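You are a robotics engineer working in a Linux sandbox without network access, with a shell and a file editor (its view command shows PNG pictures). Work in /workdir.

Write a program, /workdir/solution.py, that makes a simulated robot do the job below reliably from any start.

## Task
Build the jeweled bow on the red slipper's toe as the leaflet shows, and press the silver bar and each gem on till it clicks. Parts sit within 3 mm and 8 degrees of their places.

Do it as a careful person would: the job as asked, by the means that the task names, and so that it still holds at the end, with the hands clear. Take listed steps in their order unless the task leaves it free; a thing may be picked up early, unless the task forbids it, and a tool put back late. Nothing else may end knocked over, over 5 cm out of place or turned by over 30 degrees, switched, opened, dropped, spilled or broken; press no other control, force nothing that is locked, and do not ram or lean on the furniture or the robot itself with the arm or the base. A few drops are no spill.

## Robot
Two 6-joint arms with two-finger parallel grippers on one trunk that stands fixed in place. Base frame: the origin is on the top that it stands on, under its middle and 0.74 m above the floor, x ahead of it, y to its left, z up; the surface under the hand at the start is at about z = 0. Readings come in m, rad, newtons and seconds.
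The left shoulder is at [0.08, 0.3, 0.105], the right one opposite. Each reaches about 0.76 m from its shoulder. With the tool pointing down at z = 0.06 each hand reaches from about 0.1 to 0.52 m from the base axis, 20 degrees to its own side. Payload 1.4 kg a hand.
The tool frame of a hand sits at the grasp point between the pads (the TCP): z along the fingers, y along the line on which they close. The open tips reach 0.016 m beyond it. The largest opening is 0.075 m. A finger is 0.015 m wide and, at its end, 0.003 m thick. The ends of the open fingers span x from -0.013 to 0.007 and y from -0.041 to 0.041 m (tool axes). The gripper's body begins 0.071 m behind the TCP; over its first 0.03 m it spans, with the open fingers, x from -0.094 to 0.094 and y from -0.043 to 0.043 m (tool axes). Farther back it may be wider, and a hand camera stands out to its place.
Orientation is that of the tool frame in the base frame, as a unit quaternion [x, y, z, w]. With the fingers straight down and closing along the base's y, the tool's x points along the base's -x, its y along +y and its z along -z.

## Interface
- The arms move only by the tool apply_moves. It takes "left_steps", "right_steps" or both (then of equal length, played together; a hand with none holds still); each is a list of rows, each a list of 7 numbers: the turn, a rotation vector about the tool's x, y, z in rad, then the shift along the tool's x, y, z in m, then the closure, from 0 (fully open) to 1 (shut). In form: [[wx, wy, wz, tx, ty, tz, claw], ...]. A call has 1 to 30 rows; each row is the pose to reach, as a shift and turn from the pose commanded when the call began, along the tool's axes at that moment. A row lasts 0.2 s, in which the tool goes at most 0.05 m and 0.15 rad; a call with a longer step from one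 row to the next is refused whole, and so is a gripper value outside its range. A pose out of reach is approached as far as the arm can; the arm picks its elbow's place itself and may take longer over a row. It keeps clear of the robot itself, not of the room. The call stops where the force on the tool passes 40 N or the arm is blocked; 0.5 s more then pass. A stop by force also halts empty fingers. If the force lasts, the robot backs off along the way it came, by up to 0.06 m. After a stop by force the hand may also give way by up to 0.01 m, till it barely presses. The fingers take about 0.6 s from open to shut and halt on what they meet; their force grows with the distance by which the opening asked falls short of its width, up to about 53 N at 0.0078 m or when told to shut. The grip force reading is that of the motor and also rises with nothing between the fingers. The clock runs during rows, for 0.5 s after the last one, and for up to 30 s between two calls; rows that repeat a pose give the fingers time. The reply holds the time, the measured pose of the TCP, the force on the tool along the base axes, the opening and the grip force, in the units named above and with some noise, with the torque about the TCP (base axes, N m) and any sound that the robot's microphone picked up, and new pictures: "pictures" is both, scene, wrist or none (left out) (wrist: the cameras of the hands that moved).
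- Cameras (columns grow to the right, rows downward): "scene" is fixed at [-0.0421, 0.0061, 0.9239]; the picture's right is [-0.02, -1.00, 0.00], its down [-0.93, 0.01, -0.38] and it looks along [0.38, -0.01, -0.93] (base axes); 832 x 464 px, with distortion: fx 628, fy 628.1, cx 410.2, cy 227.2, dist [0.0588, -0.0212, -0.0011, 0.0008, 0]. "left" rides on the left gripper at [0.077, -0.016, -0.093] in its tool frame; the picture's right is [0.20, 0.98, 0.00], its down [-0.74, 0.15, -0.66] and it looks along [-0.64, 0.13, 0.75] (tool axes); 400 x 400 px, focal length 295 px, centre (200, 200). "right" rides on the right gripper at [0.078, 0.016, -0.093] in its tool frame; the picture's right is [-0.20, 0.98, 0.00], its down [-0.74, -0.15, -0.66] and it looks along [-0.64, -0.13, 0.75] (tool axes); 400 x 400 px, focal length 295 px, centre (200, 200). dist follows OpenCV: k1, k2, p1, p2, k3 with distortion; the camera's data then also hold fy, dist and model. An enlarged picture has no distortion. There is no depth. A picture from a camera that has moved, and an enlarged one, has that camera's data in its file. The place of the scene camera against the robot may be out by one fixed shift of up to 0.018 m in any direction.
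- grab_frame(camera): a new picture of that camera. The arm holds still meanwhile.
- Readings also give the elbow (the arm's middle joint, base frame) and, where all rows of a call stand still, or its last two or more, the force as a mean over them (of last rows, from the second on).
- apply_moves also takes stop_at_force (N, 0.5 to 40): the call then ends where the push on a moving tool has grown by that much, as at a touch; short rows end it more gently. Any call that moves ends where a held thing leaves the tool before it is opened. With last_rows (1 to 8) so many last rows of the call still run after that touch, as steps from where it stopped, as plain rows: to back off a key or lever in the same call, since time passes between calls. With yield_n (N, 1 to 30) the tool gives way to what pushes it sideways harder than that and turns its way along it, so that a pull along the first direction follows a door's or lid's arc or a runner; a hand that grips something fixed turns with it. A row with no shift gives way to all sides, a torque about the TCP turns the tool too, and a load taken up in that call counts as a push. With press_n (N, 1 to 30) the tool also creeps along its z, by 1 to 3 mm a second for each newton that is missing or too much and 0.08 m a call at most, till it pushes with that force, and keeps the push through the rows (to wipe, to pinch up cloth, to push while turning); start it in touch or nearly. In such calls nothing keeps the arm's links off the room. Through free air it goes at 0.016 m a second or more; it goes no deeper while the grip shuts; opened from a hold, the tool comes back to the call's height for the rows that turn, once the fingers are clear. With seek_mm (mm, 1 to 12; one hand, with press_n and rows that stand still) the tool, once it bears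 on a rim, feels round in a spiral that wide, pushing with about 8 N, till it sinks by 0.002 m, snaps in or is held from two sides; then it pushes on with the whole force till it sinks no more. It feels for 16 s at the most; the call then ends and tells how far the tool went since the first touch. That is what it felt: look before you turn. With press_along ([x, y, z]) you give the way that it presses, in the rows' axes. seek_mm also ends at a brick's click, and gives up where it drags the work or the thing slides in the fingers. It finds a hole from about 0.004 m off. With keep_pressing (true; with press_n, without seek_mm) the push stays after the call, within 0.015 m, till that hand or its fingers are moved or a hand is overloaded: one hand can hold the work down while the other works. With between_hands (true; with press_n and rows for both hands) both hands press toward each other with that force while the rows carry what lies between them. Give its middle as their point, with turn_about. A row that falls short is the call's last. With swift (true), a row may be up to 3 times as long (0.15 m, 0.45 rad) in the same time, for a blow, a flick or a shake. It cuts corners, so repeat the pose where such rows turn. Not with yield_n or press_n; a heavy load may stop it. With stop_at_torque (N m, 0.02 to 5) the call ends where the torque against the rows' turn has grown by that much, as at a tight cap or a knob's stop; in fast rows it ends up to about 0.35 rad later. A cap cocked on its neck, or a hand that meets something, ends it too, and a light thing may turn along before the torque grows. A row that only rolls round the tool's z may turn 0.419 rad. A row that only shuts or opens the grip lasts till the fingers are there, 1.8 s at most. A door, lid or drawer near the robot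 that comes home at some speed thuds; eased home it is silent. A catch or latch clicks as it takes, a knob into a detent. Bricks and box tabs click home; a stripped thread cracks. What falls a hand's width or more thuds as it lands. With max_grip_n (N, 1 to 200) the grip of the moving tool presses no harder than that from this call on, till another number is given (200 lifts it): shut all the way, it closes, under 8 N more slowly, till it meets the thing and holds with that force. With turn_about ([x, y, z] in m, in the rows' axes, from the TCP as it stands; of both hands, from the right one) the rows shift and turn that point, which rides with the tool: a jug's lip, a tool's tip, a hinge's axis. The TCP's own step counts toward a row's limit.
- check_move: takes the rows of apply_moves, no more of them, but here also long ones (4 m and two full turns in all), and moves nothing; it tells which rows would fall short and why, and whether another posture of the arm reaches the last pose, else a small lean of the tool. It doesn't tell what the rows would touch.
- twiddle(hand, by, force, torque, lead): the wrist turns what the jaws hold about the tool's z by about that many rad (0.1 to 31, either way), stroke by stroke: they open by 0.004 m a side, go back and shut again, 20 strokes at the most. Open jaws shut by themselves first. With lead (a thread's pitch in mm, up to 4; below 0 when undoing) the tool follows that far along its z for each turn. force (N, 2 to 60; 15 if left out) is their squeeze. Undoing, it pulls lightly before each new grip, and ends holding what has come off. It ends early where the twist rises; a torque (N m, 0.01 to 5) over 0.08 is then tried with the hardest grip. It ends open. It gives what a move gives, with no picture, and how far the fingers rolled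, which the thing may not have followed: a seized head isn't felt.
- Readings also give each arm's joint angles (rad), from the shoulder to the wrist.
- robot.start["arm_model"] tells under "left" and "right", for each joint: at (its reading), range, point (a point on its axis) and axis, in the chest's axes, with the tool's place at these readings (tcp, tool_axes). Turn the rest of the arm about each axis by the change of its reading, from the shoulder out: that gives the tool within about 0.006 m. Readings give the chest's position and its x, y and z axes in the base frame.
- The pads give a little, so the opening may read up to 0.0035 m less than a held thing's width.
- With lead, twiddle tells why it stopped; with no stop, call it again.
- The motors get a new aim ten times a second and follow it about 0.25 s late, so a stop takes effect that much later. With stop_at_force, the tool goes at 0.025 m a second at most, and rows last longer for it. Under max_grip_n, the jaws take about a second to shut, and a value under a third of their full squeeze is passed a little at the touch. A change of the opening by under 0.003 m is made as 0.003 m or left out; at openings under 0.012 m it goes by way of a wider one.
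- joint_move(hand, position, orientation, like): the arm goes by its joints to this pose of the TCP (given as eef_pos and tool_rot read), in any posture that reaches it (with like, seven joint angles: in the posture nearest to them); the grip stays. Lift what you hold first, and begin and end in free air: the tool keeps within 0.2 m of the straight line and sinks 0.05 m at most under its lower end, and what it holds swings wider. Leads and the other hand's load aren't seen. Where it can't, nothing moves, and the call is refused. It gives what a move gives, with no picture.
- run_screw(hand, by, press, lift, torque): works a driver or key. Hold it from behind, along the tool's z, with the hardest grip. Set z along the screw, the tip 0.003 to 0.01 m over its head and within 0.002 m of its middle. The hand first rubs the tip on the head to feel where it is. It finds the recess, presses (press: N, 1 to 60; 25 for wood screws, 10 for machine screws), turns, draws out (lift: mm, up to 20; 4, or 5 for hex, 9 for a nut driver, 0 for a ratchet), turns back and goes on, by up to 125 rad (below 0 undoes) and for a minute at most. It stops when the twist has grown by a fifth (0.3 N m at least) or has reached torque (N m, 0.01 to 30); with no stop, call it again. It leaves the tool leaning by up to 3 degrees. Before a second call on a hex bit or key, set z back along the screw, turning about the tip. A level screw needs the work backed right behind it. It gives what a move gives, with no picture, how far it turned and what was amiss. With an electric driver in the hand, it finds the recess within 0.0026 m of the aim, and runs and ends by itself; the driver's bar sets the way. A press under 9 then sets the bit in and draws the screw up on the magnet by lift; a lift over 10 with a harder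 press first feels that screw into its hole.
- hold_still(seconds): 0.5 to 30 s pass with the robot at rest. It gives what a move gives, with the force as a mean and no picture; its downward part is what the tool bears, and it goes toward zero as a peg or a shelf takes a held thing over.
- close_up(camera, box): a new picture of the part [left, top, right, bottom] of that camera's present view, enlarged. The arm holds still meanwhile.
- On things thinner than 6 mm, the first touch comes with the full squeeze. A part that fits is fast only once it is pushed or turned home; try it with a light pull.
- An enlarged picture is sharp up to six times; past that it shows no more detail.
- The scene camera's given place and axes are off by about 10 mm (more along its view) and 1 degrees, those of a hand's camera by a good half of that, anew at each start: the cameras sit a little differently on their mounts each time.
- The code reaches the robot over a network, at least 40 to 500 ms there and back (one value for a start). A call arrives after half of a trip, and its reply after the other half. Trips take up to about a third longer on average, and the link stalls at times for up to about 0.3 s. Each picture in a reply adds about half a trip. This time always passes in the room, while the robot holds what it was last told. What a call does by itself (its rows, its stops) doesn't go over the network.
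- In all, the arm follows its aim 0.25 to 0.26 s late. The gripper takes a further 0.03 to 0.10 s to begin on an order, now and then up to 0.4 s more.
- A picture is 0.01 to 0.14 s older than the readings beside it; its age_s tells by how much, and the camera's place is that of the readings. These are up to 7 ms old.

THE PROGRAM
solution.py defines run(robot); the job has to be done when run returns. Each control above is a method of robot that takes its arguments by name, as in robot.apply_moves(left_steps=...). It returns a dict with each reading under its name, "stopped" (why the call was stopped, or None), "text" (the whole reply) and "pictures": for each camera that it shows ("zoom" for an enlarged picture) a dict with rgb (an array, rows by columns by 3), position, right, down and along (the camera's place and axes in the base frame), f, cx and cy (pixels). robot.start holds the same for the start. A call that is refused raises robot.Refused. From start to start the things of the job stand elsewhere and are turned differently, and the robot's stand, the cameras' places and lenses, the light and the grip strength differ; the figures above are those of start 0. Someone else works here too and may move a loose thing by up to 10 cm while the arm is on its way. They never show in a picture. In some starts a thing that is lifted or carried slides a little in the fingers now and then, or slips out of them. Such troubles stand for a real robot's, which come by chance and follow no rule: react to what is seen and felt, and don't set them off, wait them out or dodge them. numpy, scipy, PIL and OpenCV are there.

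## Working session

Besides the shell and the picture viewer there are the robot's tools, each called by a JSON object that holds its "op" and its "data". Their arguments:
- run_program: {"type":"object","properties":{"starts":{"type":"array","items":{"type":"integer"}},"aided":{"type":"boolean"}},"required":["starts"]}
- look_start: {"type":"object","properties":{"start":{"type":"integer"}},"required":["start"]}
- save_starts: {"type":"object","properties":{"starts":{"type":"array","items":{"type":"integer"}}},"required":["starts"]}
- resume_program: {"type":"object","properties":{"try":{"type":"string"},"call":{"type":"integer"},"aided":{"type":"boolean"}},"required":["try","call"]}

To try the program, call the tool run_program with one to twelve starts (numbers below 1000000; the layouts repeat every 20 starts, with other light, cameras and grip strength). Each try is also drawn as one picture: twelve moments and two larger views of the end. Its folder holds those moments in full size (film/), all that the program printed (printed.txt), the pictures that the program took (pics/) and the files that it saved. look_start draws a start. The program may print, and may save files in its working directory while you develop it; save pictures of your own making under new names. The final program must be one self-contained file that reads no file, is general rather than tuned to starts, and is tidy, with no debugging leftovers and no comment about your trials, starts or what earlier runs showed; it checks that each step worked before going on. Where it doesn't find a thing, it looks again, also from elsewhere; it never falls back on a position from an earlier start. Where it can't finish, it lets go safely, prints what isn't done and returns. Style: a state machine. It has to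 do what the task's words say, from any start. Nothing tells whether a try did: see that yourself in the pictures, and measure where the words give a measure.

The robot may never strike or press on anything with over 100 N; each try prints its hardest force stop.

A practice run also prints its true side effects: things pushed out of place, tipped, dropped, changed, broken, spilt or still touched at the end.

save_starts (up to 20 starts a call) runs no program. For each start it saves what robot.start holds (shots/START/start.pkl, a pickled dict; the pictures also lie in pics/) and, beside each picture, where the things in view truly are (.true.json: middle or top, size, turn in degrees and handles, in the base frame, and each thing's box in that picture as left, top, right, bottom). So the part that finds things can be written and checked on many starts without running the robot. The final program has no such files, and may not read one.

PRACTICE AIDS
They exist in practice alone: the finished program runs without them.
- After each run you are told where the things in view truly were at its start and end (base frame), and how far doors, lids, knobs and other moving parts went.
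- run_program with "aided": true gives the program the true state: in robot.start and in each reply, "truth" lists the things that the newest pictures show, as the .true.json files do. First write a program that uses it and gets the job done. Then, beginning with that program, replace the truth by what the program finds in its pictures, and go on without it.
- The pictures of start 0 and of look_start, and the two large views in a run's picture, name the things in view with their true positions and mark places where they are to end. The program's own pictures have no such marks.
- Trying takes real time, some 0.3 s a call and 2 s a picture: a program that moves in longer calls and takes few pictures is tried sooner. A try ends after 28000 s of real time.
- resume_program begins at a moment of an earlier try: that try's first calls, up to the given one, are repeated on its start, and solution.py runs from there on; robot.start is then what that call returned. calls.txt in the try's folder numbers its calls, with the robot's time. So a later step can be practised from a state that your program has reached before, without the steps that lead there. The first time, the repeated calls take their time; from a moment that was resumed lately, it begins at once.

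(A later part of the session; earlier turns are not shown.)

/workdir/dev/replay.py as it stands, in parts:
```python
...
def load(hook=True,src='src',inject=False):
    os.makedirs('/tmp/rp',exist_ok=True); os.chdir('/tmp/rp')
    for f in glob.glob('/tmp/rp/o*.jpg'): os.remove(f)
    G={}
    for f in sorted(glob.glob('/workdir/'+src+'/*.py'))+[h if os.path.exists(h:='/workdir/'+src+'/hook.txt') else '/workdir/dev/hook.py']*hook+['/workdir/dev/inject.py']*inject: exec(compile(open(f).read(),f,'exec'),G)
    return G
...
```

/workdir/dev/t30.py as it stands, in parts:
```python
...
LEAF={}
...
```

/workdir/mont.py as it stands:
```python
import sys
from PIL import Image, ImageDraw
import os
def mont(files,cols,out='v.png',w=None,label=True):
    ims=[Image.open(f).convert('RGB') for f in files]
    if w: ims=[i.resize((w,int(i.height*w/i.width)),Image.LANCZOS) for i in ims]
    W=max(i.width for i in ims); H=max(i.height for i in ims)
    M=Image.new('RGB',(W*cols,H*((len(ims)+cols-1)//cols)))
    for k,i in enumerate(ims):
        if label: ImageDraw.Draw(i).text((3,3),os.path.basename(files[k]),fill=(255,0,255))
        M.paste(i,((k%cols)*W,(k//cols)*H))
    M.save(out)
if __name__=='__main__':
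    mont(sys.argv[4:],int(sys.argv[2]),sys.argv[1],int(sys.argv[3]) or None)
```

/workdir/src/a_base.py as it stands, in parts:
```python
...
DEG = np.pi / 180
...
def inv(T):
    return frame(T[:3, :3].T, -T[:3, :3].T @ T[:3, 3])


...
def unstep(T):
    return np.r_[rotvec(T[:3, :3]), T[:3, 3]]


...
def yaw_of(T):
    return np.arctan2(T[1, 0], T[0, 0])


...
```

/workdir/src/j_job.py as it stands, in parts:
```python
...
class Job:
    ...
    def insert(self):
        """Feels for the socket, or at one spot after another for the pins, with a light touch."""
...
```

```bash
cd /workdir && head -40 runs/047_start2203/trace.txt | cut -c1-200; ls runs/047_start2203 | head -20; ls runs/047_start2203/pics | head; grep -n "LEAFLET" src/*.py | head -20; cat dev/t30.py; ls shots/1000; cat shots/1000/*scene*.true.json 2>/dev/null | head -c 1500
```

```text
SURVEY step 0 #0 t 0
   noticed red gem [180.81 109.26   6.  ]
   noticed green gem [-168.88 -182.54    6.  ]
   noticed green gem [ -50.79 -239.42   20.9 ]
   noticed blue gem [107.35  70.79  17.6 ]
   noticed blue gem [  39.31 -294.45    6.  ]
INSPECT step 0 #4 t 6
   travel #7 l to [-79.27 -98.85 155.86] off [ 2.78 -1.94  0.24 -0.42  0.04 -0.31] F [2.2 0.6 1.7] w 49.8 
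   look o001 left 0.97 242 moved [ 8.28  1.58  0.5  -1.41 -3.38  2.25] 
   travel #8 l to [-45.95  34.47 141.04] off [ 0.33 -2.34  0.69 -0.6   0.36 -0.85] F [ 1.6 -2.3  1.1] w 49.8 
   look o002 left 1.00 243 moved [ 2.71  1.53  0.91 -0.6  -0.15 -0.1 ] 
   travel #9 l to [-50.54  10.8  119.87] off [ 0.34  0.02  1.66  0.51 -0.19  0.42] F [0.8 0.  1.3] w 49.8 
   look o003 left 0.99 247 moved [-1.12  0.92 -0.27  0.05  0.22 -0.03] 
   stack o004 0.88 186 plate [-61.86  -0.36  -0.04]
THINK step 0 #10 t 22
   plan left cost 1.4 tool x [-1.  0.  0.] z [ 0.  0. -1.] open 44 seat x [-1.  0.  0.] 0.2s
APPROACH step 0 #10 t 22
   travel #11 l to [-40.  125.   66.8] off [ 1.06  0.4   2.79  0.54 -0.11  0.37] F [ 0.7 -1.5  2.2] w 43.8 
   look o005 left 0.95 149 moved [ 0.   -2.52  0.38 -0.46 -0.01 -0.16] 
   thing o006 ribbon 0.90 190 moved [-0.33  0.47 -0.07  0.01  0.05  0.15] at [-65.33 125.41  22.45] tilt 0 yaw 0
PICK step 0 #13 t 26
   settle #14 l to [-40.31 125.47  48.73] off [ 0.96  0.46  0.22 -0.08 -0.09  0.04] F [-0.5 -0.5  0.9] w 43.8 
   settle #15 l to [-40.31 125.48  36.73] off [ 0.92 -0.67 -0.26  0.03  0.01  0.04] F [0.7 0.1 0.3] w 43.8 
   line #17 l to [-40.31 125.48  66.73] off [-1.65 -1.59 -5.44 -0.3   0.69  0.11] F [-0.4  0.2 -3. ] w 32.8 
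BRING step 0 #17 t 36
   travel #18 l to [-56.04  -0.37 122.54] off [ 4.19  0.73 -1.23  0.09 -0.18 -0.36] F [2.6 1.1 1.6] w 32.8 
ALIGN step 0 #18 t 39
   settle #19 l to [-56.04  -0.37 107.54] off [-0.19 -0.19 -0.32 -0.21 -0.05 -0.01] F [-0.2 -0.1  0.7] w 32.8 
   look o007 left 0.98 246 moved [-0.14  0.28  0.02  0.09 -0.05  0.02] 
   held o008 0.83 155 moved [-1.69  0.15  0.3   0.12  0.07  0.88] at [ 4.13  0.15 16.84]
INSERT step 0 #20 t 42
   settle #21 l to [-57.75  -0.49 102.84] off [ 0.62 -0.21 -0.29 -0.14 -0.13 -0.18] F [2.  0.4 1.2] w 32.8 
   feel #22 [ 1.67  0.25 -3.3   0.09 -0.02 -0.17] F [0.  0.8 0.6]
LOWER step 0 #22 t 48
   settle #23 l to [-56.74  -0.32  77.84] off [ 0.22 -0.5   0.61 -0.03 -0.02 -0.06] F [0.7 0.4 0.6] w 32.8 
RELEASE step 0 #23 t 52
   line #25 l to [-56.62  -0.81 122.46] off [-0.63  0.17 -3.36  0.    0.44 -0.12] F [-0.1  0.5 -2.6] w 41.8 
CHECK step 0 #25 t 54
   settle #26 l to [-57.25  -0.65 122.09] off [ 0.1  -0.   -0.15  0.    0.01 -0.12] F [ 0.9 -0.1  0.3] w 59.8 
   look o009 left 0.94 236 moved [-0.05  0.34 -0.06  0.    0.02  0.04] 
calls.txt
film
film.png
log.pkl
meas.pkl
o001_look.jpg
o002_look.jpg
o003_look.jpg
o004_stack.jpg
o005_look.jpg
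o006_thing.jpg
o007_look.jpg
o008_held.jpg
o009_look.jpg
o010_stack.jpg
o011_look.jpg
o012_thing.jpg
o013_look.jpg
o014_held.jpg
o015_look.jpg
000_left.json
000_left.png
000_right.json
000_right.png
000_scene.json
000_scene.png
001_zoom.json
001_zoom.png
005_zoom.json
005_zoom.png
src/c_shapes.py:188:LEAFLET = leaflet_shape()
src/e_find.py:95:    fit = measure(view, T @ place, spread((0, 0, 1), (3, 8, 0)), [(LEAFLET, np.eye(4))], others)
src/f_world.py:74:        return self.fixed() + self.stack(without) + self.loose(without) + [(LEAFLET, self.leaflet)]
src/f_world.py:88:        scene = self.scene(without) + [(LEAFLET, self.leaflet @ flat(0, y)) for y in (-0.18, 0.18)]
src/h_see.py:36:    drawings = [(LEAFLET, T @ world.leaflet @ flat(0.014, y, 0.02)) for y in (-0.2, 0, 0.2)]
# scene finder on saved starts
import sys; sys.path.insert(0,'/workdir/dev')
from replay import *
G=load(hook=False); globals().update({k:v for k,v in G.items() if not k.startswith('__')})
np.set_printoptions(precision=1,suppress=True,linewidth=200)
B={0:(.36,.01),1:(.36,.16),3:(.26,.31),8:(.26,.31),4:(.36,.31),17:(.36,.31),5:(.31,.21),6:(.31,.06),9:(.36,.26),14:(.36,.26),16:(.26,.26),18:(.31,.16)}
B.update({k:(.36,.21) for k in (2,7,10,13,19)}); B.update({k:(.31,.31) for k in (11,12,15)})
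def start(s): return pickle.load(open('/workdir/shots/%d/start.pkl'%s,'rb'))
def undist(p):
    K=np.array([[p['f'],0,p['cx']-.5],[0,p.get('fy',p['f']),p['cy']-.5],[0,0,1]]); K2=K.copy(); K2[1,1]=p['f']
    return dict(p,rgb=cv2.undistort(np.asarray(p['rgb'],np.uint8),K,np.array(p['dist']),None,K2)) if 'dist' in p else p
LEAF={}
for d in glob.glob('/workdir/shots/*/pics/*.true.json'):
    j=json.load(open(d)); j=j if isinstance(j,list) else j.get('things',[])
    for t in j:
        if 'leaflet' in t['name']: s=int(d.split('/')[3])%20; LEAF[s]=flat(t['centre'][0]-B[s][0],t['centre'][1]-B[s][1],0,(t['yaw']+90)*DEG)@flat(-.0965,0)
if __name__=='__main__':
  for s in range(int(sys.argv[1]),int(sys.argv[2])):
    p=start(s)['pictures']['scene']; v=View(undist(p)); w=World()
    fit=find_board(v,[(BOARD,np.eye(4))]+w.stack()+w.loose()); b=v.pose@fit.T; t=np.array([*B[s%20],0])
    lf=find_leaflet(v,fit.T,w.fixed()+w.stack()+w.loose()); le=unstep(inv(LEAF[s%20])@lf.T) if s%20 in LEAF else np.zeros(6)
    d=v.pose[:3,3]-t; e=(b[:3,3]-t)*1e3
    print(s,'d %.2f el %2.0f az %4.0f px/cm %.1f'%(np.linalg.norm(d),np.arcsin(unit(d)[2])/DEG,np.arctan2(d[1],d[0])/DEG,v.f/np.linalg.norm(d)/100),'err',e.round().astype(int),'yaw %.1f'%(yaw_of(b)/DEG),'sh %.2f %d'%(fit.share,fit.points),'leaf',(le[3:5]*1e3).round().astype(int),'%.0f'%(le[2]/DEG),p.get('model'),'BAD' if np.abs(e).max()>40 or fit.share<.65 or abs(le[3])>.012 or abs(le[4])>.06 else '',flush=True)
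pics
start.pkl
```

```bash
cd /workdir && sed -n 165,193p src/c_shapes.py; cat dev/replay.py; cat > dev/t50.py <<'EOF'
# leaflet fit on the survey pictures of dev runs
import sys; sys.path.insert(0,'/workdir/dev')
from t30 import *
import re
rows=[]
for d in sorted(glob.glob('/workdir/runs/04[3-9]_start*')+glob.glob('/workdir/runs/05*_start*')):
    try: M=pickle.load(open(d+'/meas.pkl','rb'))
    except Exception: continue
    s=int(d.split('start')[1])
    if not M: continue
    L=M[min(M)]['leaflet']; le=unstep(inv(LEAF[s%20])@L)
    print(os.path.basename(d),(le[3:5]*1e3).round().astype(int),'%.1f'%(le[2]/DEG),'BAD' if abs(le[3])>.012 or abs(le[4])>.06 else '')
EOF
python3 dev/t50.py
```

```text
    side = [(0, 2), (3, 0), (186.5, 262.5), (183.5, 264.5)]
    return Shape([([(x, y, z) for x, z in side for y in (-210, 210)], "paper")])


def finger_shape(side):
    """In the tool's axes, with its pad at y = 0 and its back toward `side`."""
    cuts = [block(a, b, side * inner, side * outer, z, z) for z, a, b, inner, outer in FINGER_CUTS]
    pieces = [(a + b, "finger") for a, b in zip(cuts, cuts[1:])]
    return Shape(pieces[:3] + [piece + (False,) for piece in pieces[3:]])


def hand_parts(width):
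    return [(FINGERS[0], flat(0, width / 2)), (FINGERS[1], flat(0, -width / 2)), (PALM, np.eye(4))]


# Sections through a finger in mm: z, its ends along x, and its pad and back along y.
FINGER_CUTS = np.array([(16, -5.6, 5.4, 0, 2.8), (2.3, -17.7, 5.5, 0, 5.2), (-11.2, -29.4, 5.5, 0.76, 7.6),
                        (-45, -59.7, 7.2, 2.8, 20), (-53, -94, 9, 2.8, 25), (-64, -94, 9, 2.8, 25)])
FINGERS = finger_shape(1), finger_shape(-1)
PALM = Shape([(block(-96, 12, -45, 45, -101, -54), "finger", False)])
POST = Shape([(ring(0, 0, 58, 0) + ring(0, 0, 58, 110), "other", False),
              (ring(0, 0, 45, 90) + ring(-180, 0, 45, 580), "other", False)])
HOLDERS = Shape(holder_pieces())
LEAFLET = leaflet_shape()
TABLE = Shape([(block(-300, 900, -900, 1200, -30, 0), "wood", False)])
BOARD = board_shape()
SLIPPER = slipper_shape()
INSOLE = Shape([(prism([(20, -38), (20, 38), (125, 25), (170, 9), (170, -9), (125, -25)], -50, -45), "other", False)])

# replay a logged run offline with the present sources:  from replay import *; J=replay(dir, upto)
import pickle,glob,json,os,sys,re
import numpy as np
from PIL import Image
class Stop(BaseException): pass
class Fake:
    class Refused(Exception): pass
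    def __init__(s,d,upto):
        s.log=pickle.load(open(d+'/log.pkl','rb')); s.n=0; s.upto=upto
        st=d+'/start.pkl' if os.path.exists(d+'/start.pkl') else '/workdir/shots/%s/start.pkl'%d.split('start')[-1]
        s.start=pickle.load(open(st,'rb'))
        s.pics=[f for f in sorted(glob.glob(d+'/pics/*.png')) if not os.path.basename(f).startswith('000')]
    def __getattr__(s,name):
        def g(**k):
            if s.n>=min(s.upto,len(s.log)): raise Stop()
            e=s.log[s.n]; s.n+=1
            if e['call']!=name: print('DIVERGED at',s.n,e['call'],name); raise Stop()
            r=dict(e['reply']); a=e['args']
            if 'pictures' in e: r['pictures']={c:dict(p,rgb=np.array(Image.open(__import__('io').BytesIO(p['rgb'])))) for c,p in e['pictures'].items()}
            elif name in('close_up','grab_frame') or a.get('pictures'):
                f=s.pics.pop(0); p=json.load(open(f[:-3]+'json')); p['rgb']=np.array(Image.open(f).convert('RGB'))
                r['pictures']={os.path.basename(f)[4:-4]:p}
            return r
        return g
def load(hook=True,src='src',inject=False):
    os.makedirs('/tmp/rp',exist_ok=True); os.chdir('/tmp/rp')
    for f in glob.glob('/tmp/rp/o*.jpg'): os.remove(f)
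    G={}
    for f in sorted(glob.glob('/workdir/'+src+'/*.py'))+[h if os.path.exists(h:='/workdir/'+src+'/hook.txt') else '/workdir/dev/hook.py']*hook+['/workdir/dev/inject.py']*inject: exec(compile(open(f).read(),f,'exec'),G)
    return G
def replay(d,upto,G,stop_on_trouble=False,states=None):
    d=os.path.join('/workdir',d); r=Fake(d,upto); J=G['Job'](G['Spy'](r) if 'Spy' in G else r)
    if 'JOB' in G: G['JOB'][0]=J
    if 'RNG' in G: G['RNG'][0]=np.random.default_rng(__import__('zlib').crc32(np.asarray(r.start['pictures']['scene']['rgb']).tobytes()))
    if stop_on_trouble:
        def rec(): raise Stop()
        J.recover=rec
    try: J.run()
    except Stop: pass
    return J
043_start2003 [ 2 -4] -0.2 
044_start2001 [   3 -107] 0.5 BAD
044_start2003 [ 2 -4] -0.2 
044_start2006 [ 1 -1] -0.0 
044_start2007 [  1 127] -0.4 BAD
044_start2009 [  2 -11] 0.3 
044_start2014 [ 5 35] -0.6 Traceback (most recent call last):
  File "/workdir/dev/t50.py", line 11, in <module>
    L=M[min(M)]['leaflet']; le=unstep(inv(LEAF[s%20])@L)
                                          ~~~~^^^^^^
KeyError: 17
```

View /workdir/runs/047_start2203/pics/001_zoom.png

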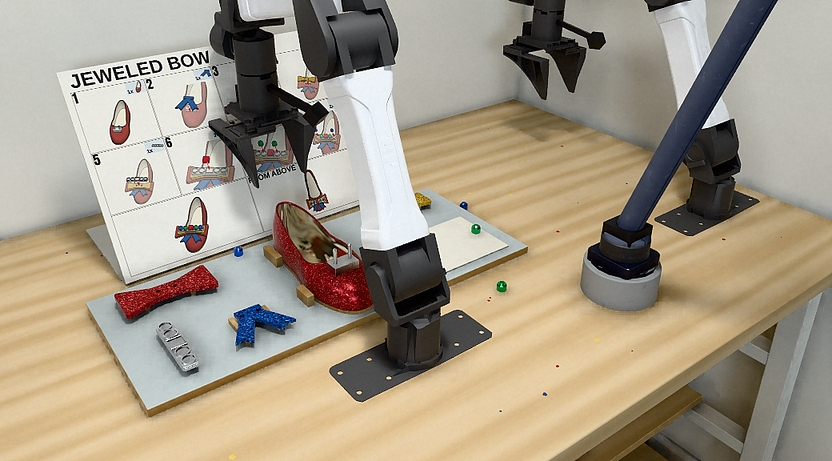

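```bash
cd /workdir && sed -i "s/    if not M: continue/    if not M or s%20 not in LEAF: continue/" dev/t50.py && python3 dev/t50.py | awk '{printf "%s | ", $0} NR%3==0{print ""}'; python3 - <<'EOF'
import sys; sys.path.insert(0,'/workdir/dev')
from t30 import *
for k in sorted(LEAF): print(k,(LEAF[k][:2,3]*1e3).round(),round(yaw_of(LEAF[k])/DEG,1))
EOF
ls shots/17/pics shots/1017/pics; cat shots/1017/pics/*scene*.true.json | head -c 1200
```

```text
043_start2003 [ 2 -4] -0.2  | 044_start2001 [   3 -107] 0.5 BAD | 044_start2003 [ 2 -4] -0.2  | 
044_start2006 [ 1 -1] -0.0  | 044_start2007 [  1 127] -0.4 BAD | 044_start2009 [  2 -11] 0.3  | 
044_start2014 [ 5 35] -0.6  | 044_start2018 [1 6] 0.3  | 044_start2019 [ 7 73] -0.6 BAD | 
044_start2020 [  1 -46] -0.3  | 044_start2023 [ 1 -8] -0.1  | 044_start2028 [  2 -13] -0.2  | 
045_start2100 [  1 -41] -0.3  | 045_start2101 [2 2] 0.5  | 045_start2102 [ 2 -4] -1.3  | 
045_start2103 [   1 -118] -0.2 BAD | 045_start2105 [ 4 15] -0.2  | 045_start2106 [ 2 -1] -0.0  | 
045_start2107 [ 2 83] 0.1 BAD | 045_start2108 [3 0] -0.2  | 045_start2109 [  1 -13] -0.1  | 
045_start2110 [ 3 -1] -0.3  | 046_start2112 [2 0] 0.0  | 046_start2113 [1 6] 0.4  | 
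046_start2114 [ 5 -8] -0.3  | 046_start2118 [1 5] 0.3  | 046_start2119 [ 4 -7] -0.6  | 
046_start2125 [ 2 46] 0.1  | 047_start2200 [ 2 -2] -0.3  | 047_start2201 [   2 -107] 0.5 BAD | 
047_start2202 [  2 100] -1.1 BAD | 047_start2203 [  74 -113] -3.8 BAD | 047_start2205 [ 1 -5] -0.2  | 
047_start2206 [ 2 -2] -0.0  | 047_start2207 [   2 -107] 0.2 BAD | 047_start2208 [ 2 -8] -0.2  | 
047_start2209 [ 2 52] -0.2  | 047_start2210 [  1 100] -0.5 BAD | 0 [158.  87.] 4.0
1 [155. -27.] -2.0
2 [151.   8.] 4.0
3 [145.  12.] 1.0
5 [153. 131.] -3.0
6 [149.  61.] -1.0
7 [164.  17.] 2.0
8 [161. -11.] -1.0
9 [162.  87.] 0.0
10 [165.  44.] -2.0
12 [153. -51.] 3.0
13 [159. -50.] -1.0
14 [145.  36.] -1.0
18 [165. -83.] 2.0
19 [150.  45.] 3.0
shots/1017/pics:
000_left.json
000_left.png
000_left.true.json
000_right.json
000_right.png
000_right.true.json
000_scene.json
000_scene.png
000_scene.true.json

shots/17/pics:
000_left.json
000_left.png
000_left.true.json
000_right.json
000_right.png
000_right.true.json
000_scene.json
000_scene.png
000_scene.true.json
{"time_s": 0.0, "things": [{"name": "ribbon tail piece", "centre": [0.295, 0.435, 0.023], "size": [0.08, 0.064, 0.005], "yaw": -90.0, "tilt": 0, "foot_top_z": [0.02, 0.025], "box": [191, 226, 239, 263]}, {"name": "large bow", "centre": [0.425, 0.5, 0.024], "size": [0.12, 0.058, 0.007], "yaw": -90.0, "tilt": 0, "foot_top_z": [0.02, 0.027], "box": [147, 160, 219, 191]}, {"name": "small bow", "centre": [0.435, 0.12, 0.023], "size": [0.1, 0.04, 0.006], "yaw": -90.0, "tilt": 0, "foot_top_z": [0.02, 0.026], "box": [369, 154, 425, 176]}, {"name": "setting bar", "centre": [0.31, 0.53, 0.024], "size": [0.092, 0.02, 0.008], "yaw": 0.0, "tilt": 0, "foot_top_z": [0.02, 0.028], "box": [152, 212, 169, 264]}, {"name": "square gem", "centre": [0.331, 0.228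, 0.018], "size": [0.016, 0.016, 0.012], "yaw": 46.0, "tilt": 0, "foot_top_z": [0.012, 0.025], "box": [331, 215, 344, 229]}, {"name": "round gem", "centre": [0.426, -0.025, 0.006], "size": [0.014, 0.014, 0.012], "yaw": 43.0, "tilt": 0, "foot_top_z": [0.0, 0.013], "box": [473, 167, 480, 175]}, {"name": "round gem", "centre": [0.257, 0.172, 0.021], "size": [0.014, 0.014, 0.012], "yaw": -114.0, "tilt": 0, "foot_top_z": [0.015, 0.028], "box": [366, 2
```

```bash
cd /workdir && python3 mont.py v.png 6 260 $(for r in 047_start2203 047_start2200 047_start2204 047_start2206 047_start2211 047_start2202 046_start2118 046_start2136; do echo runs/$r/o001_look.jpg runs/$r/o002_look.jpg runs/$r/o003_look.jpg; done); cat src/i_plan.py | sed -n 1,110p
```

```text
# ---------------------------------------------------------------- choosing grasps and places

DOWN = np.diag([-1.0, 1.0, -1.0])


def pointing(yaw, lean=0.0, swing=0.0):
    """The tool turned from straight down; a lean above 0 lowers the side without the camera."""
    return rot(UP * yaw) @ DOWN @ rot([0, lean, 0]) @ rot([swing, 0, 0])


class Grasp:
    """The tool's pose in a thing's frame, the thing's width there, the gap to each open finger,
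    how much is against this grasp, and whether the thing can be seated with it."""

    def __init__(self, R, tip, width, gap, cost, seats):
        self.T = frame(R, np.array(tip) * MM - R[:, 2] * TIP)
        self.width, self.opening, self.cost, self.seats = width * MM, (width + 2 * gap) * MM, cost, seats


def from_above(x, yaws, width, low, leans, cost=0.0, y=0.0, seats=True):
    """Grasps by two opposite sides, with the fingertips `low` above the underside."""
    return [Grasp(pointing(yaw * DEG, lean * DEG), (x, y, low + 4.5 * np.sin(abs(lean) * DEG)), width, gap,
                  cost + min((lean / 12) ** 2, 20 if seats else 3) + (gap < 5), seats)
            for yaw, lean, gap in grid(yaws, leans, [5, 3])]


def gem_grasps(kind):
    yaws = np.arange(0, 360, 90) if kind is RED_GEM else np.arange(15, 360, 30)
    width = 2 * kind.shape.high[0] / MM * (1 if kind is RED_GEM else 0.966)
    found = from_above(0, yaws, width, 4.8, [0, -10, 10, -20, 20, -30, 30])
    for yaw, lean, aside in grid(yaws, [0, -15, 15], [-2.5, 2.5]):
        x, y, _ = rot(UP * yaw * DEG) @ [aside, 0, 0]
        found += from_above(x, [yaw], width, 4.8, [lean], 1.5, y)[:1]
    for yaw, lean, deep, height in grid(yaws, np.arange(40, 321, 10), [3.5, 2.2], [5, 7.5]):
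        R = pointing(yaw * DEG, lean * DEG)
        found.append(Grasp(R, UP * height + R[:, 2] * deep, width, 4, 0.5 * (deep < 3) + (height > 5), False))
    for yaw, turn in grid(np.arange(0, 360, 15), [90, -90]):
        R = rot(UP * yaw * DEG) @ rot([turn * DEG, 0, 0])
        found.append(Grasp(R, UP * 6.25 + R[:, 2] * 3.5, 12.5, 3, 2, False))
    return found


def rescue_grasps(kind, width):
    """Grasps for a flat part that lies awkwardly: aslant by its edges, or by its two faces."""
    shape, leans, thickness = kind.shape, [0, -15, 15, -30, 30, -45, 45, -60], kind.shape.high[2] / MM
    places = {RIBBON: [(4, 0, 0, width), (-28, 19.3, -28, 20), (-28, -19.3, 28, 20)],
              BAR: [(0, y, 90, width) for y in (0, -28, 28)]}.get(kind, [(0, 0, 90, width)])
    found = [grasp for x, y, yaw, across in places
             for grasp in from_above(x, [yaw, yaw + 180], across, 0, leans, 5 + abs(y) / 15, y, False)]
    for yaw in np.arange(0, 360, 20) * DEG:
        way, tips = rot(UP * yaw)[:, 0], grid(np.arange(-48, 49, 8), np.arange(-56, 57, 8), [4.8])
        inside = lambda back, aside: shape.distance((tips - back * way + aside * np.cross(UP, way)) * MM) < MM / 100
        for x, y, _ in tips[inside(0, 0) & inside(6, 3) & inside(6, -3) & ~inside(13, 0)]:
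            found += [Grasp(np.c_[np.cross(side, way), side, way], (x, y, thickness / 2), thickness, 6,
                            6 + np.hypot(x, y) / 15, False) for side in (UP, -UP)]
    X = edge_points(shape, 0.004)
    return [grasp for grasp in found if all(part.distance(carry(inv(grasp.T @ P), X)).min() > 0
                                            for part, P in hand_parts(grasp.width + 0.002))]


@lru_cache(None)
def grasps(kind):
    if kind.gem:
        return gem_grasps(kind)
    if kind is RIBBON:
        return from_above(5, [0], 34, 0.8, [0, -10, 10, -20]) + rescue_grasps(kind, 34)
    width, low = {LARGE_BOW: (26, 0.8), SMALL_BOW: (24, 0.8), BAR: (20, 1.7)}[kind]
    return (from_above(0, [90, -90], width, low, [0, -10, 10, -20, 20])
            + from_above(0, [90, -90], width, 2.3, [0, -10, 10, -30, 30], cost=4) + rescue_grasps(kind, width))


def hand_gaps(arm, poses, openings, without):
    """How near the hand alone comes to anything at each pose."""
    finger = np.broadcast_to(FINGER_POINTS, (len(poses),) + FINGER_POINTS.shape).copy()
    finger[..., 1] += np.reshape(openings, (-1, 1)) / 2
    body = np.vstack([PALM_POINTS, carry(arm.mount, [0, 0, -0.012])])
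    X = np.concatenate([finger, finger * [1, -1, 1], np.broadcast_to(body, (len(poses),) + body.shape)], 1)
    radius = np.r_[FINGER_MARGIN, FINGER_MARGIN, [0.008] * len(PALM_POINTS), 0.025]
    return arm.world.clearance(X @ poses[:, :3, :3].transpose(0, 2, 1) + poses[:, None, :3, 3], radius, without)


def backed(poses, distance):
    """Poses drawn back by the steepest way that runs along the fingers' pads."""
    across = poses[..., :3, 1]
    return shifted(poses, distance * unit(UP - across[..., 2:] * across))


def shunning(arm, T, opening, thing, gap):
    """The pose T for taking a thing, moved a little along the pads if other things are nearer than `gap`."""
    shifts = np.outer(np.linspace(-0.002, 0.002, 9), np.cross(T[:3, 1], UP))
    poses = shifted(np.array([T] * len(shifts)), shifts)
    gaps = hand_gaps(arm, backed(poses, 0.004), [opening] * len(poses), [thing])
    return poses[np.argmax(np.minimum(gaps, gap) - 0.4 * np.linalg.norm(shifts, axis=1))]


def strain(arm, poses, rise):
    """What it costs the arm to be at these poses and above them; inf if it cannot. A stretched arm is unsteady."""
    q = arm.joints(poses)
    room = np.minimum(arm.room(q), arm.room(arm.joints(backed(poses, rise))))
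    return np.where(room > 0.035, 12 * np.maximum(0.16 - room, 0) + (np.maximum(0.8 - q[:, 2], 0) / 0.1) ** 2, np.inf)


def reachable(arm, T, opening, rise, without):
    """Whether the whole arm is free, or at most grazes something, at T and on the way up from there."""
    path = [arm.joints(backed(T, h)) for h in (0, rise / 2, rise)]
    return min(arm.room(q) for q in path) > 0.02 and arm.clearance(path, opening, without).min() > -0.002


def picks(arm, thing):
```

View /workdir/v.png

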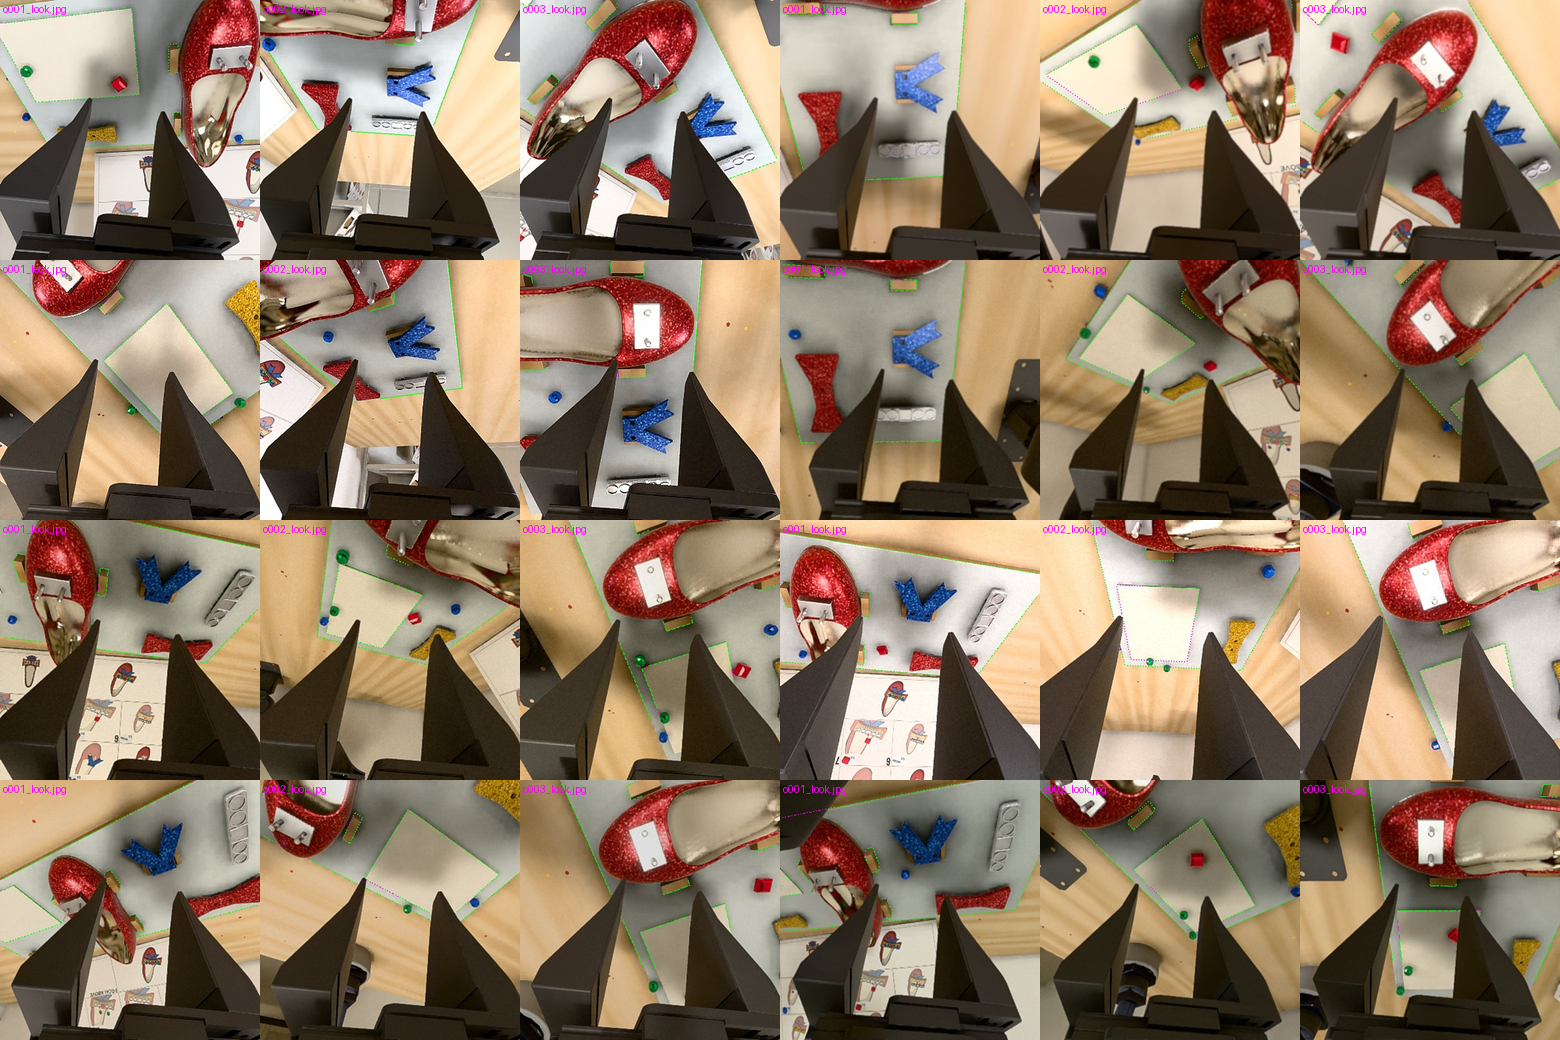

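```bash
cd /workdir && sed -n 110,297p src/i_plan.py
```

```text
def picks(arm, thing):
    """The grasps by which the arm can take the thing where it lies, with their costs."""
    options = [g for g in grasps(thing.kind) if (thing.T @ g.T)[2, 2] < -np.cos(47 * DEG)]
    if not options:
        return []
    poses = thing.T @ np.array([g.T for g in options])
    cost = strain(arm, poses, HOVER) + [g.cost for g in options] + 4 * poses[:, 2, 1] ** 2
    for side, T in thing.tried:
        alike = (np.linalg.norm(poses[:, :3, 3] - T[:3, 3], axis=1) < 0.01) & (side == arm.side)
        cost += 3 * alike * (np.sum(poses[:, :3, :3] * T[:3, :3], (1, 2)) > 2.9)
    keep = np.flatnonzero(np.isfinite(cost))
    if not len(keep):
        return []
    poses, openings = poses[keep], [options[k].opening for k in keep]
    low, high = (hand_gaps(arm, backed(poses, h), openings, [thing]) for h in (0, 0.004))
    cost = cost[keep] + np.maximum(0.004 - high, 0) / 0.001 + (low < 0.0004) * (12 - low / 0.0001)
    return [(c, options[k]) for c, k, gap in zip(cost, keep, np.minimum(low, high)) if gap > -0.002]


def seatings(arm, kind, grasp, seat, thing):
    """The cost of seating a thing so grasped, and the turn in which it is best seated."""
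    turns = kind.symmetries
    if turns.shape[0] > 4:
        turns = np.concatenate([turns, turns @ flat(0, 0, 0, np.pi / len(turns))])
    poses = seat @ turns @ grasp.T
    cost = strain(arm, poses, kind.depth + 0.015) + (6 if kind.turns > 4 else 2) * kind.gem * poses[:, 1, 1] ** 2
    for k in np.flatnonzero(np.isfinite(cost)):
        q = arm.bearing(arm.joints(poses[k]), inv(grasp.T)[:3, 3], -max(kind.pushes, default=0) * UP)
        gaps = hand_gaps(arm, lifted(poses[[k, k]], [0, 0.002]), [grasp.width, grasp.width + 0.006], [thing])
        cost[k] += 20 * max(-arm.room(q), 0) + (np.inf if gaps.min() < 0 else max(0.0038 - gaps[1], 0) / 0.0005)
    for k in np.argsort(cost)[:6]:
        if np.isfinite(cost[k]) and reachable(arm, poses[k], grasp.width + 0.008, kind.depth + 0.015, [thing]):
            return cost[k], turns[k]
    return np.inf, None


class Plan:
    """Which arm takes a thing how, and the turn in which it is seated or else the pose in which it
    is set down for another grasp."""

    def __init__(self, cost, arm, grasp, turn=None, rest=None):
        self.cost, self.arm, self.grasp, self.turn, self.rest = cost, arm, grasp, turn, rest


def free_spots(world, arm, thing):
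    """Level places on the pad, board or table with room around them, away from the robot's body."""
    size = max(np.linalg.norm(thing.shape.points - thing.shape.middle, axis=1).max() + 0.003, 0.017)
    spots = grid(np.arange(-0.19, 0.11, 0.02), np.arange(-0.375, 0.3, 0.02), [0])
    spots[:, 2] = world.floor(spots)
    around, under = (np.array([world.floor(spots + [*c * r, 0]) for c in COMPASS[::2]]) - spots[:, 2]
                     for r in (size, min(size, 0.03)))
    level = (around.max(0) < 0.001) & (np.abs(under).max(0) < 0.001)
    others = world.stack() + world.loose([thing]) + [(HOLDERS, np.eye(4))]
    feet = world.base[:3, 3], arm.foot(), arm.other.foot()
    room = np.min([shape.distance(carry(inv(T), spots + UP * 0.008)) for shape, T in others]
                  + [np.hypot(*(spots - X).T[:2]) - 0.085 for X in feet], 0)
    good = level & (room > (size + 0.025 if thing.kind.gem else max(size, 0.06)))
    return spots[good], room[good]


def work_left(kind, tilt):
    """What it is likely to cost to go on with a thing that is let go at this tilt."""
    if not kind.gem:
        return np.where(tilt < 55 * DEG, 3 * (tilt > 3 * DEG) + tilt / (8 * DEG), np.inf)
    return np.interp(tilt / DEG, [0, 5, 20, 32, 40, 68, 80, 95, 115, 150, 180],
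                     [0, 0, 2, 8, 40, 40, 21, 20, 26, 38, 40])


def set_downs(arm, thing, options, spot, inward):
    """Plans to set the thing down on this spot, the more upright the better. A gem that stays on its
    side is to turn its face `inward`."""
    swings = [0] if thing.kind.gem else [0, -45, 45]
    turns = np.array([frame(pointing(*a)) for a in grid(np.arange(0, 360, 15), np.arange(-40, 36, 5), swings) * DEG])
    for price, grasp in options[:None if thing.kind.gem else 40]:
        poses = turns @ inv(grasp.T)
        total = price + work_left(thing.kind, np.arccos(np.clip(poses[:, 2, 2], -1, 1)))
        total += 1.5 * (np.hypot(*poses[:, :2, 2].T) - poses[:, :3, 2] @ inward) * (poses[:, 2, 2] < 0.55)
        lowest = (poses[:, 2, :3] @ (thing.shape.points - thing.shape.middle).T).min(1)
        poses[:, :3, 3] = spot + np.outer(0.001 - lowest, UP) - poses[:, :3, :3] @ thing.shape.middle
        total += strain(arm, poses @ grasp.T, HOVER) + 3 * (1 + turns[:, 2, 2]) - 100 * lowest
        yield from (Plan(total[i], arm, grasp, rest=poses[i]) for i in np.argsort(total)[:24] if np.isfinite(total[i]))


def first_free(plans, thing):
    """The cheapest of these plans to set a thing down in which the arm meets nothing, or None."""
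    plans = sorted(plans, key=lambda plan: plan.cost)
    for first in range(0, len(plans), 200):
        some = plans[first:first + 200]
        poses = np.array([plan.rest @ plan.grasp.T for plan in some])
        for plan, T, gap in zip(some, poses, hand_gaps(some[0].arm, poses, [p.grasp.opening for p in some], [thing])):
            arm, grasp = plan.arm, plan.grasp
            if (gap > 0.0005 and reachable(arm, T, grasp.opening, HOVER, [thing])
                    and (arm.held or reachable(arm, thing.T @ grasp.T, grasp.opening, HOVER, [thing]))):
                return plan


def plan_shift(world, thing, options, finishers):
    """A plan to set the thing down where, and as upright as, it is easier to take for seating, or None.
    Gold is hard to make out on the table's wood, and a spot that has failed more than once is given up."""
    spots, room = free_spots(world, finishers[0], thing)
    reach = {arm: np.linalg.norm((spots - arm.foot())[:, :2], axis=1) for arm in [*options, *finishers]}
    unhandy = np.min([((reach[arm] - 0.29) / 0.07) ** 2 for arm in finishers], 0)
    unhandy += 2 * (spots[:, 2] < 0.014) + 40 * np.maximum(0.09 - room, 0)
    unhandy += 6 * (spots[:, 2] < 0.005) * (thing.kind.paint == "gold")
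    unhandy += 3 * np.maximum(sum(np.hypot(*(spots - T[:3, 3]).T[:2]) < 0.025 for _, T in thing.tried) - 2, 0)
    for ranks in (slice(0, 7, 3), slice(10, 130, 20)):
        plans = []
        for arm in options:
            far = reach[arm]
            cost = unhandy + (np.maximum(far - 0.38, 0) / 0.03) ** 2 + (np.maximum(0.22 - far, 0) / 0.02) ** 2
            for k in np.argsort(cost)[ranks]:
                inward = unit((min(finishers, key=lambda a: reach[a][k]).foot() - spots[k]) * [1, 1, 0])
                plans += set_downs(arm, thing, [(price + cost[k], g) for price, g in options[arm]], spots[k], inward)
        plan = first_free(plans, thing)
        if plan:
            return plan


def plan_move(world, arms, thing, seat):
    """Plans to take the thing and seat it, or else to shift it."""
    kind, best = thing.kind, None
    options = {arm: sorted(((cost + (not arm.ready), grasp) for cost, grasp in picks(arm, thing)),
                           key=lambda item: item[0]) for arm in arms}
    for arm in arms:
        for cost, grasp in options[arm]:
            if grasp.seats and thing.level and cost < (best.cost if best else 9):
                more, turn = seatings(arm, kind, grasp, seat, thing)
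                if (cost + more < (best.cost if best else 9)
                        and reachable(arm, thing.T @ grasp.T, grasp.opening, HOVER, [thing])):
                    best = Plan(cost + more, arm, grasp, turn)
    if best:
        return best
    plain = [g for g in grasps(kind) if g.seats and g.cost < 5][::2][:14]
    finishers = [arm for arm in arms if any(np.isfinite(seatings(arm, kind, g, seat, thing)[0]) for g in plain)]
    if not finishers:
        raise Trouble(f"no hand reaches the seat of the {kind.name}")
    best = plan_shift(world, thing, options, finishers)
    if not best:
        raise Trouble(f"no hand can take the {kind.name} where it lies")
    return best


def vantage(arm, X, distance, unlike=None, thing=None):
    """A pose from which the hand's camera sees the point X ahead of its fingers: steeply, or aslant
    if a thing lies there in the open; from another side than the direction `unlike`. Returns it with its
    cost, or None."""
    angles = grid(np.arange(0, 360, 20), np.arange(-50, 31, 10), [-20, 0, 20]) * DEG
    R = np.array([pointing(*a) for a in angles])
    ray = arm.mount[:3, :3] @ unit([0, -0.33, 1])
    poses = np.array([frame(r, X - r @ (arm.mount[:3, 3] + ray * distance)) for r in R])
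    sight, q = R @ ray, arm.joints(poses)
    slant = np.arccos(np.clip(-sight[:, 2], -1, 1))
    best_slant, leeway = (0, 0.5) if not thing else (0, 0.1) if arm.world.in_slipper(thing) else (0.62, 0.15)
    cost = (strain(arm, poses, 0) + ((slant - best_slant) / leeway) ** 2 + (angles[:, 2] != 0)
            + 0.5 * np.nan_to_num(np.abs(q - arm.q).sum(1)))
    if thing and not thing.kind.gem:
        cost += 25 * np.maximum(0.55 - np.abs(sight @ thing.T[:3, 2]), 0)
    if unlike is not None:
        cost += 25 * np.maximum(0.85 - np.arccos(np.clip(sight @ unlike, -1, 1)), 0)
    halo, best = X + np.c_[COMPASS[::4] * 0.008, np.full(9, -0.003)], (np.inf, None)
    for k in np.argsort(cost)[:150]:
        if cost[k] >= best[0]:
            break
        if thing:
            T = inv(poses[k] @ arm.mount)
            C = np.vstack([carry(T, halo), carry(T, X) + np.c_[COMPASS[::4], np.zeros(9)] * 0.013])
            depth, paint = cast([(shape, T @ P) for shape, P in arm.world.scene([thing])], unit(C))
            cost[k] += 1.5 * np.sum(depth[:9] < np.linalg.norm(C[:9], axis=1))
            cost[k] += 2 * np.isin(paint[9:], [PAINT[thing.kind.paint], PAINT["other"]]).sum()
        if cost[k] < best[0] and arm.clearance([q[k]], max(arm.width, 0.05))[0] > 0.014:
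            best = cost[k], poses[k]
    return best if np.isfinite(best[0]) else None


def tamping(arm, thing, seat):
    """A pose in which the shut fingertips rest on the middle of a thing in its seat, and the point of
    the tool that touches it."""
    top = carry(seat, [0, 0, thing.shape.high[2] if thing.kind.gem else 0.0055])
    angles = grid(np.arange(0, 360, 15), [0, -8, 8, -16, 16]) * DEG
    tips = np.c_[-np.sign(angles[:, 1]) * 0.0045, 0 * angles[:, 1], 0 * angles[:, 1] + TIP]
    poses = np.array([frame(pointing(*a), top - pointing(*a) @ tip) for a, tip in zip(angles, tips)])
    cost = strain(arm, poses, 0.02) + 30 * np.abs(angles[:, 1])
    cost += np.nan_to_num(np.abs(arm.joints(poses) - arm.q).sum(1))
    cost += np.maximum(0.004 - hand_gaps(arm, lifted(poses, 0.002), np.zeros(len(poses)), [thing]), 0) / 0.0005
    for k in np.argsort(cost)[:12]:
        if np.isfinite(cost[k]) and reachable(arm, lifted(poses[k], 0.002), 0, 0.02, [thing]):
            return poses[k], tips[k]
    raise Trouble(f"the fingertips do not reach the {thing.kind.name}")
```

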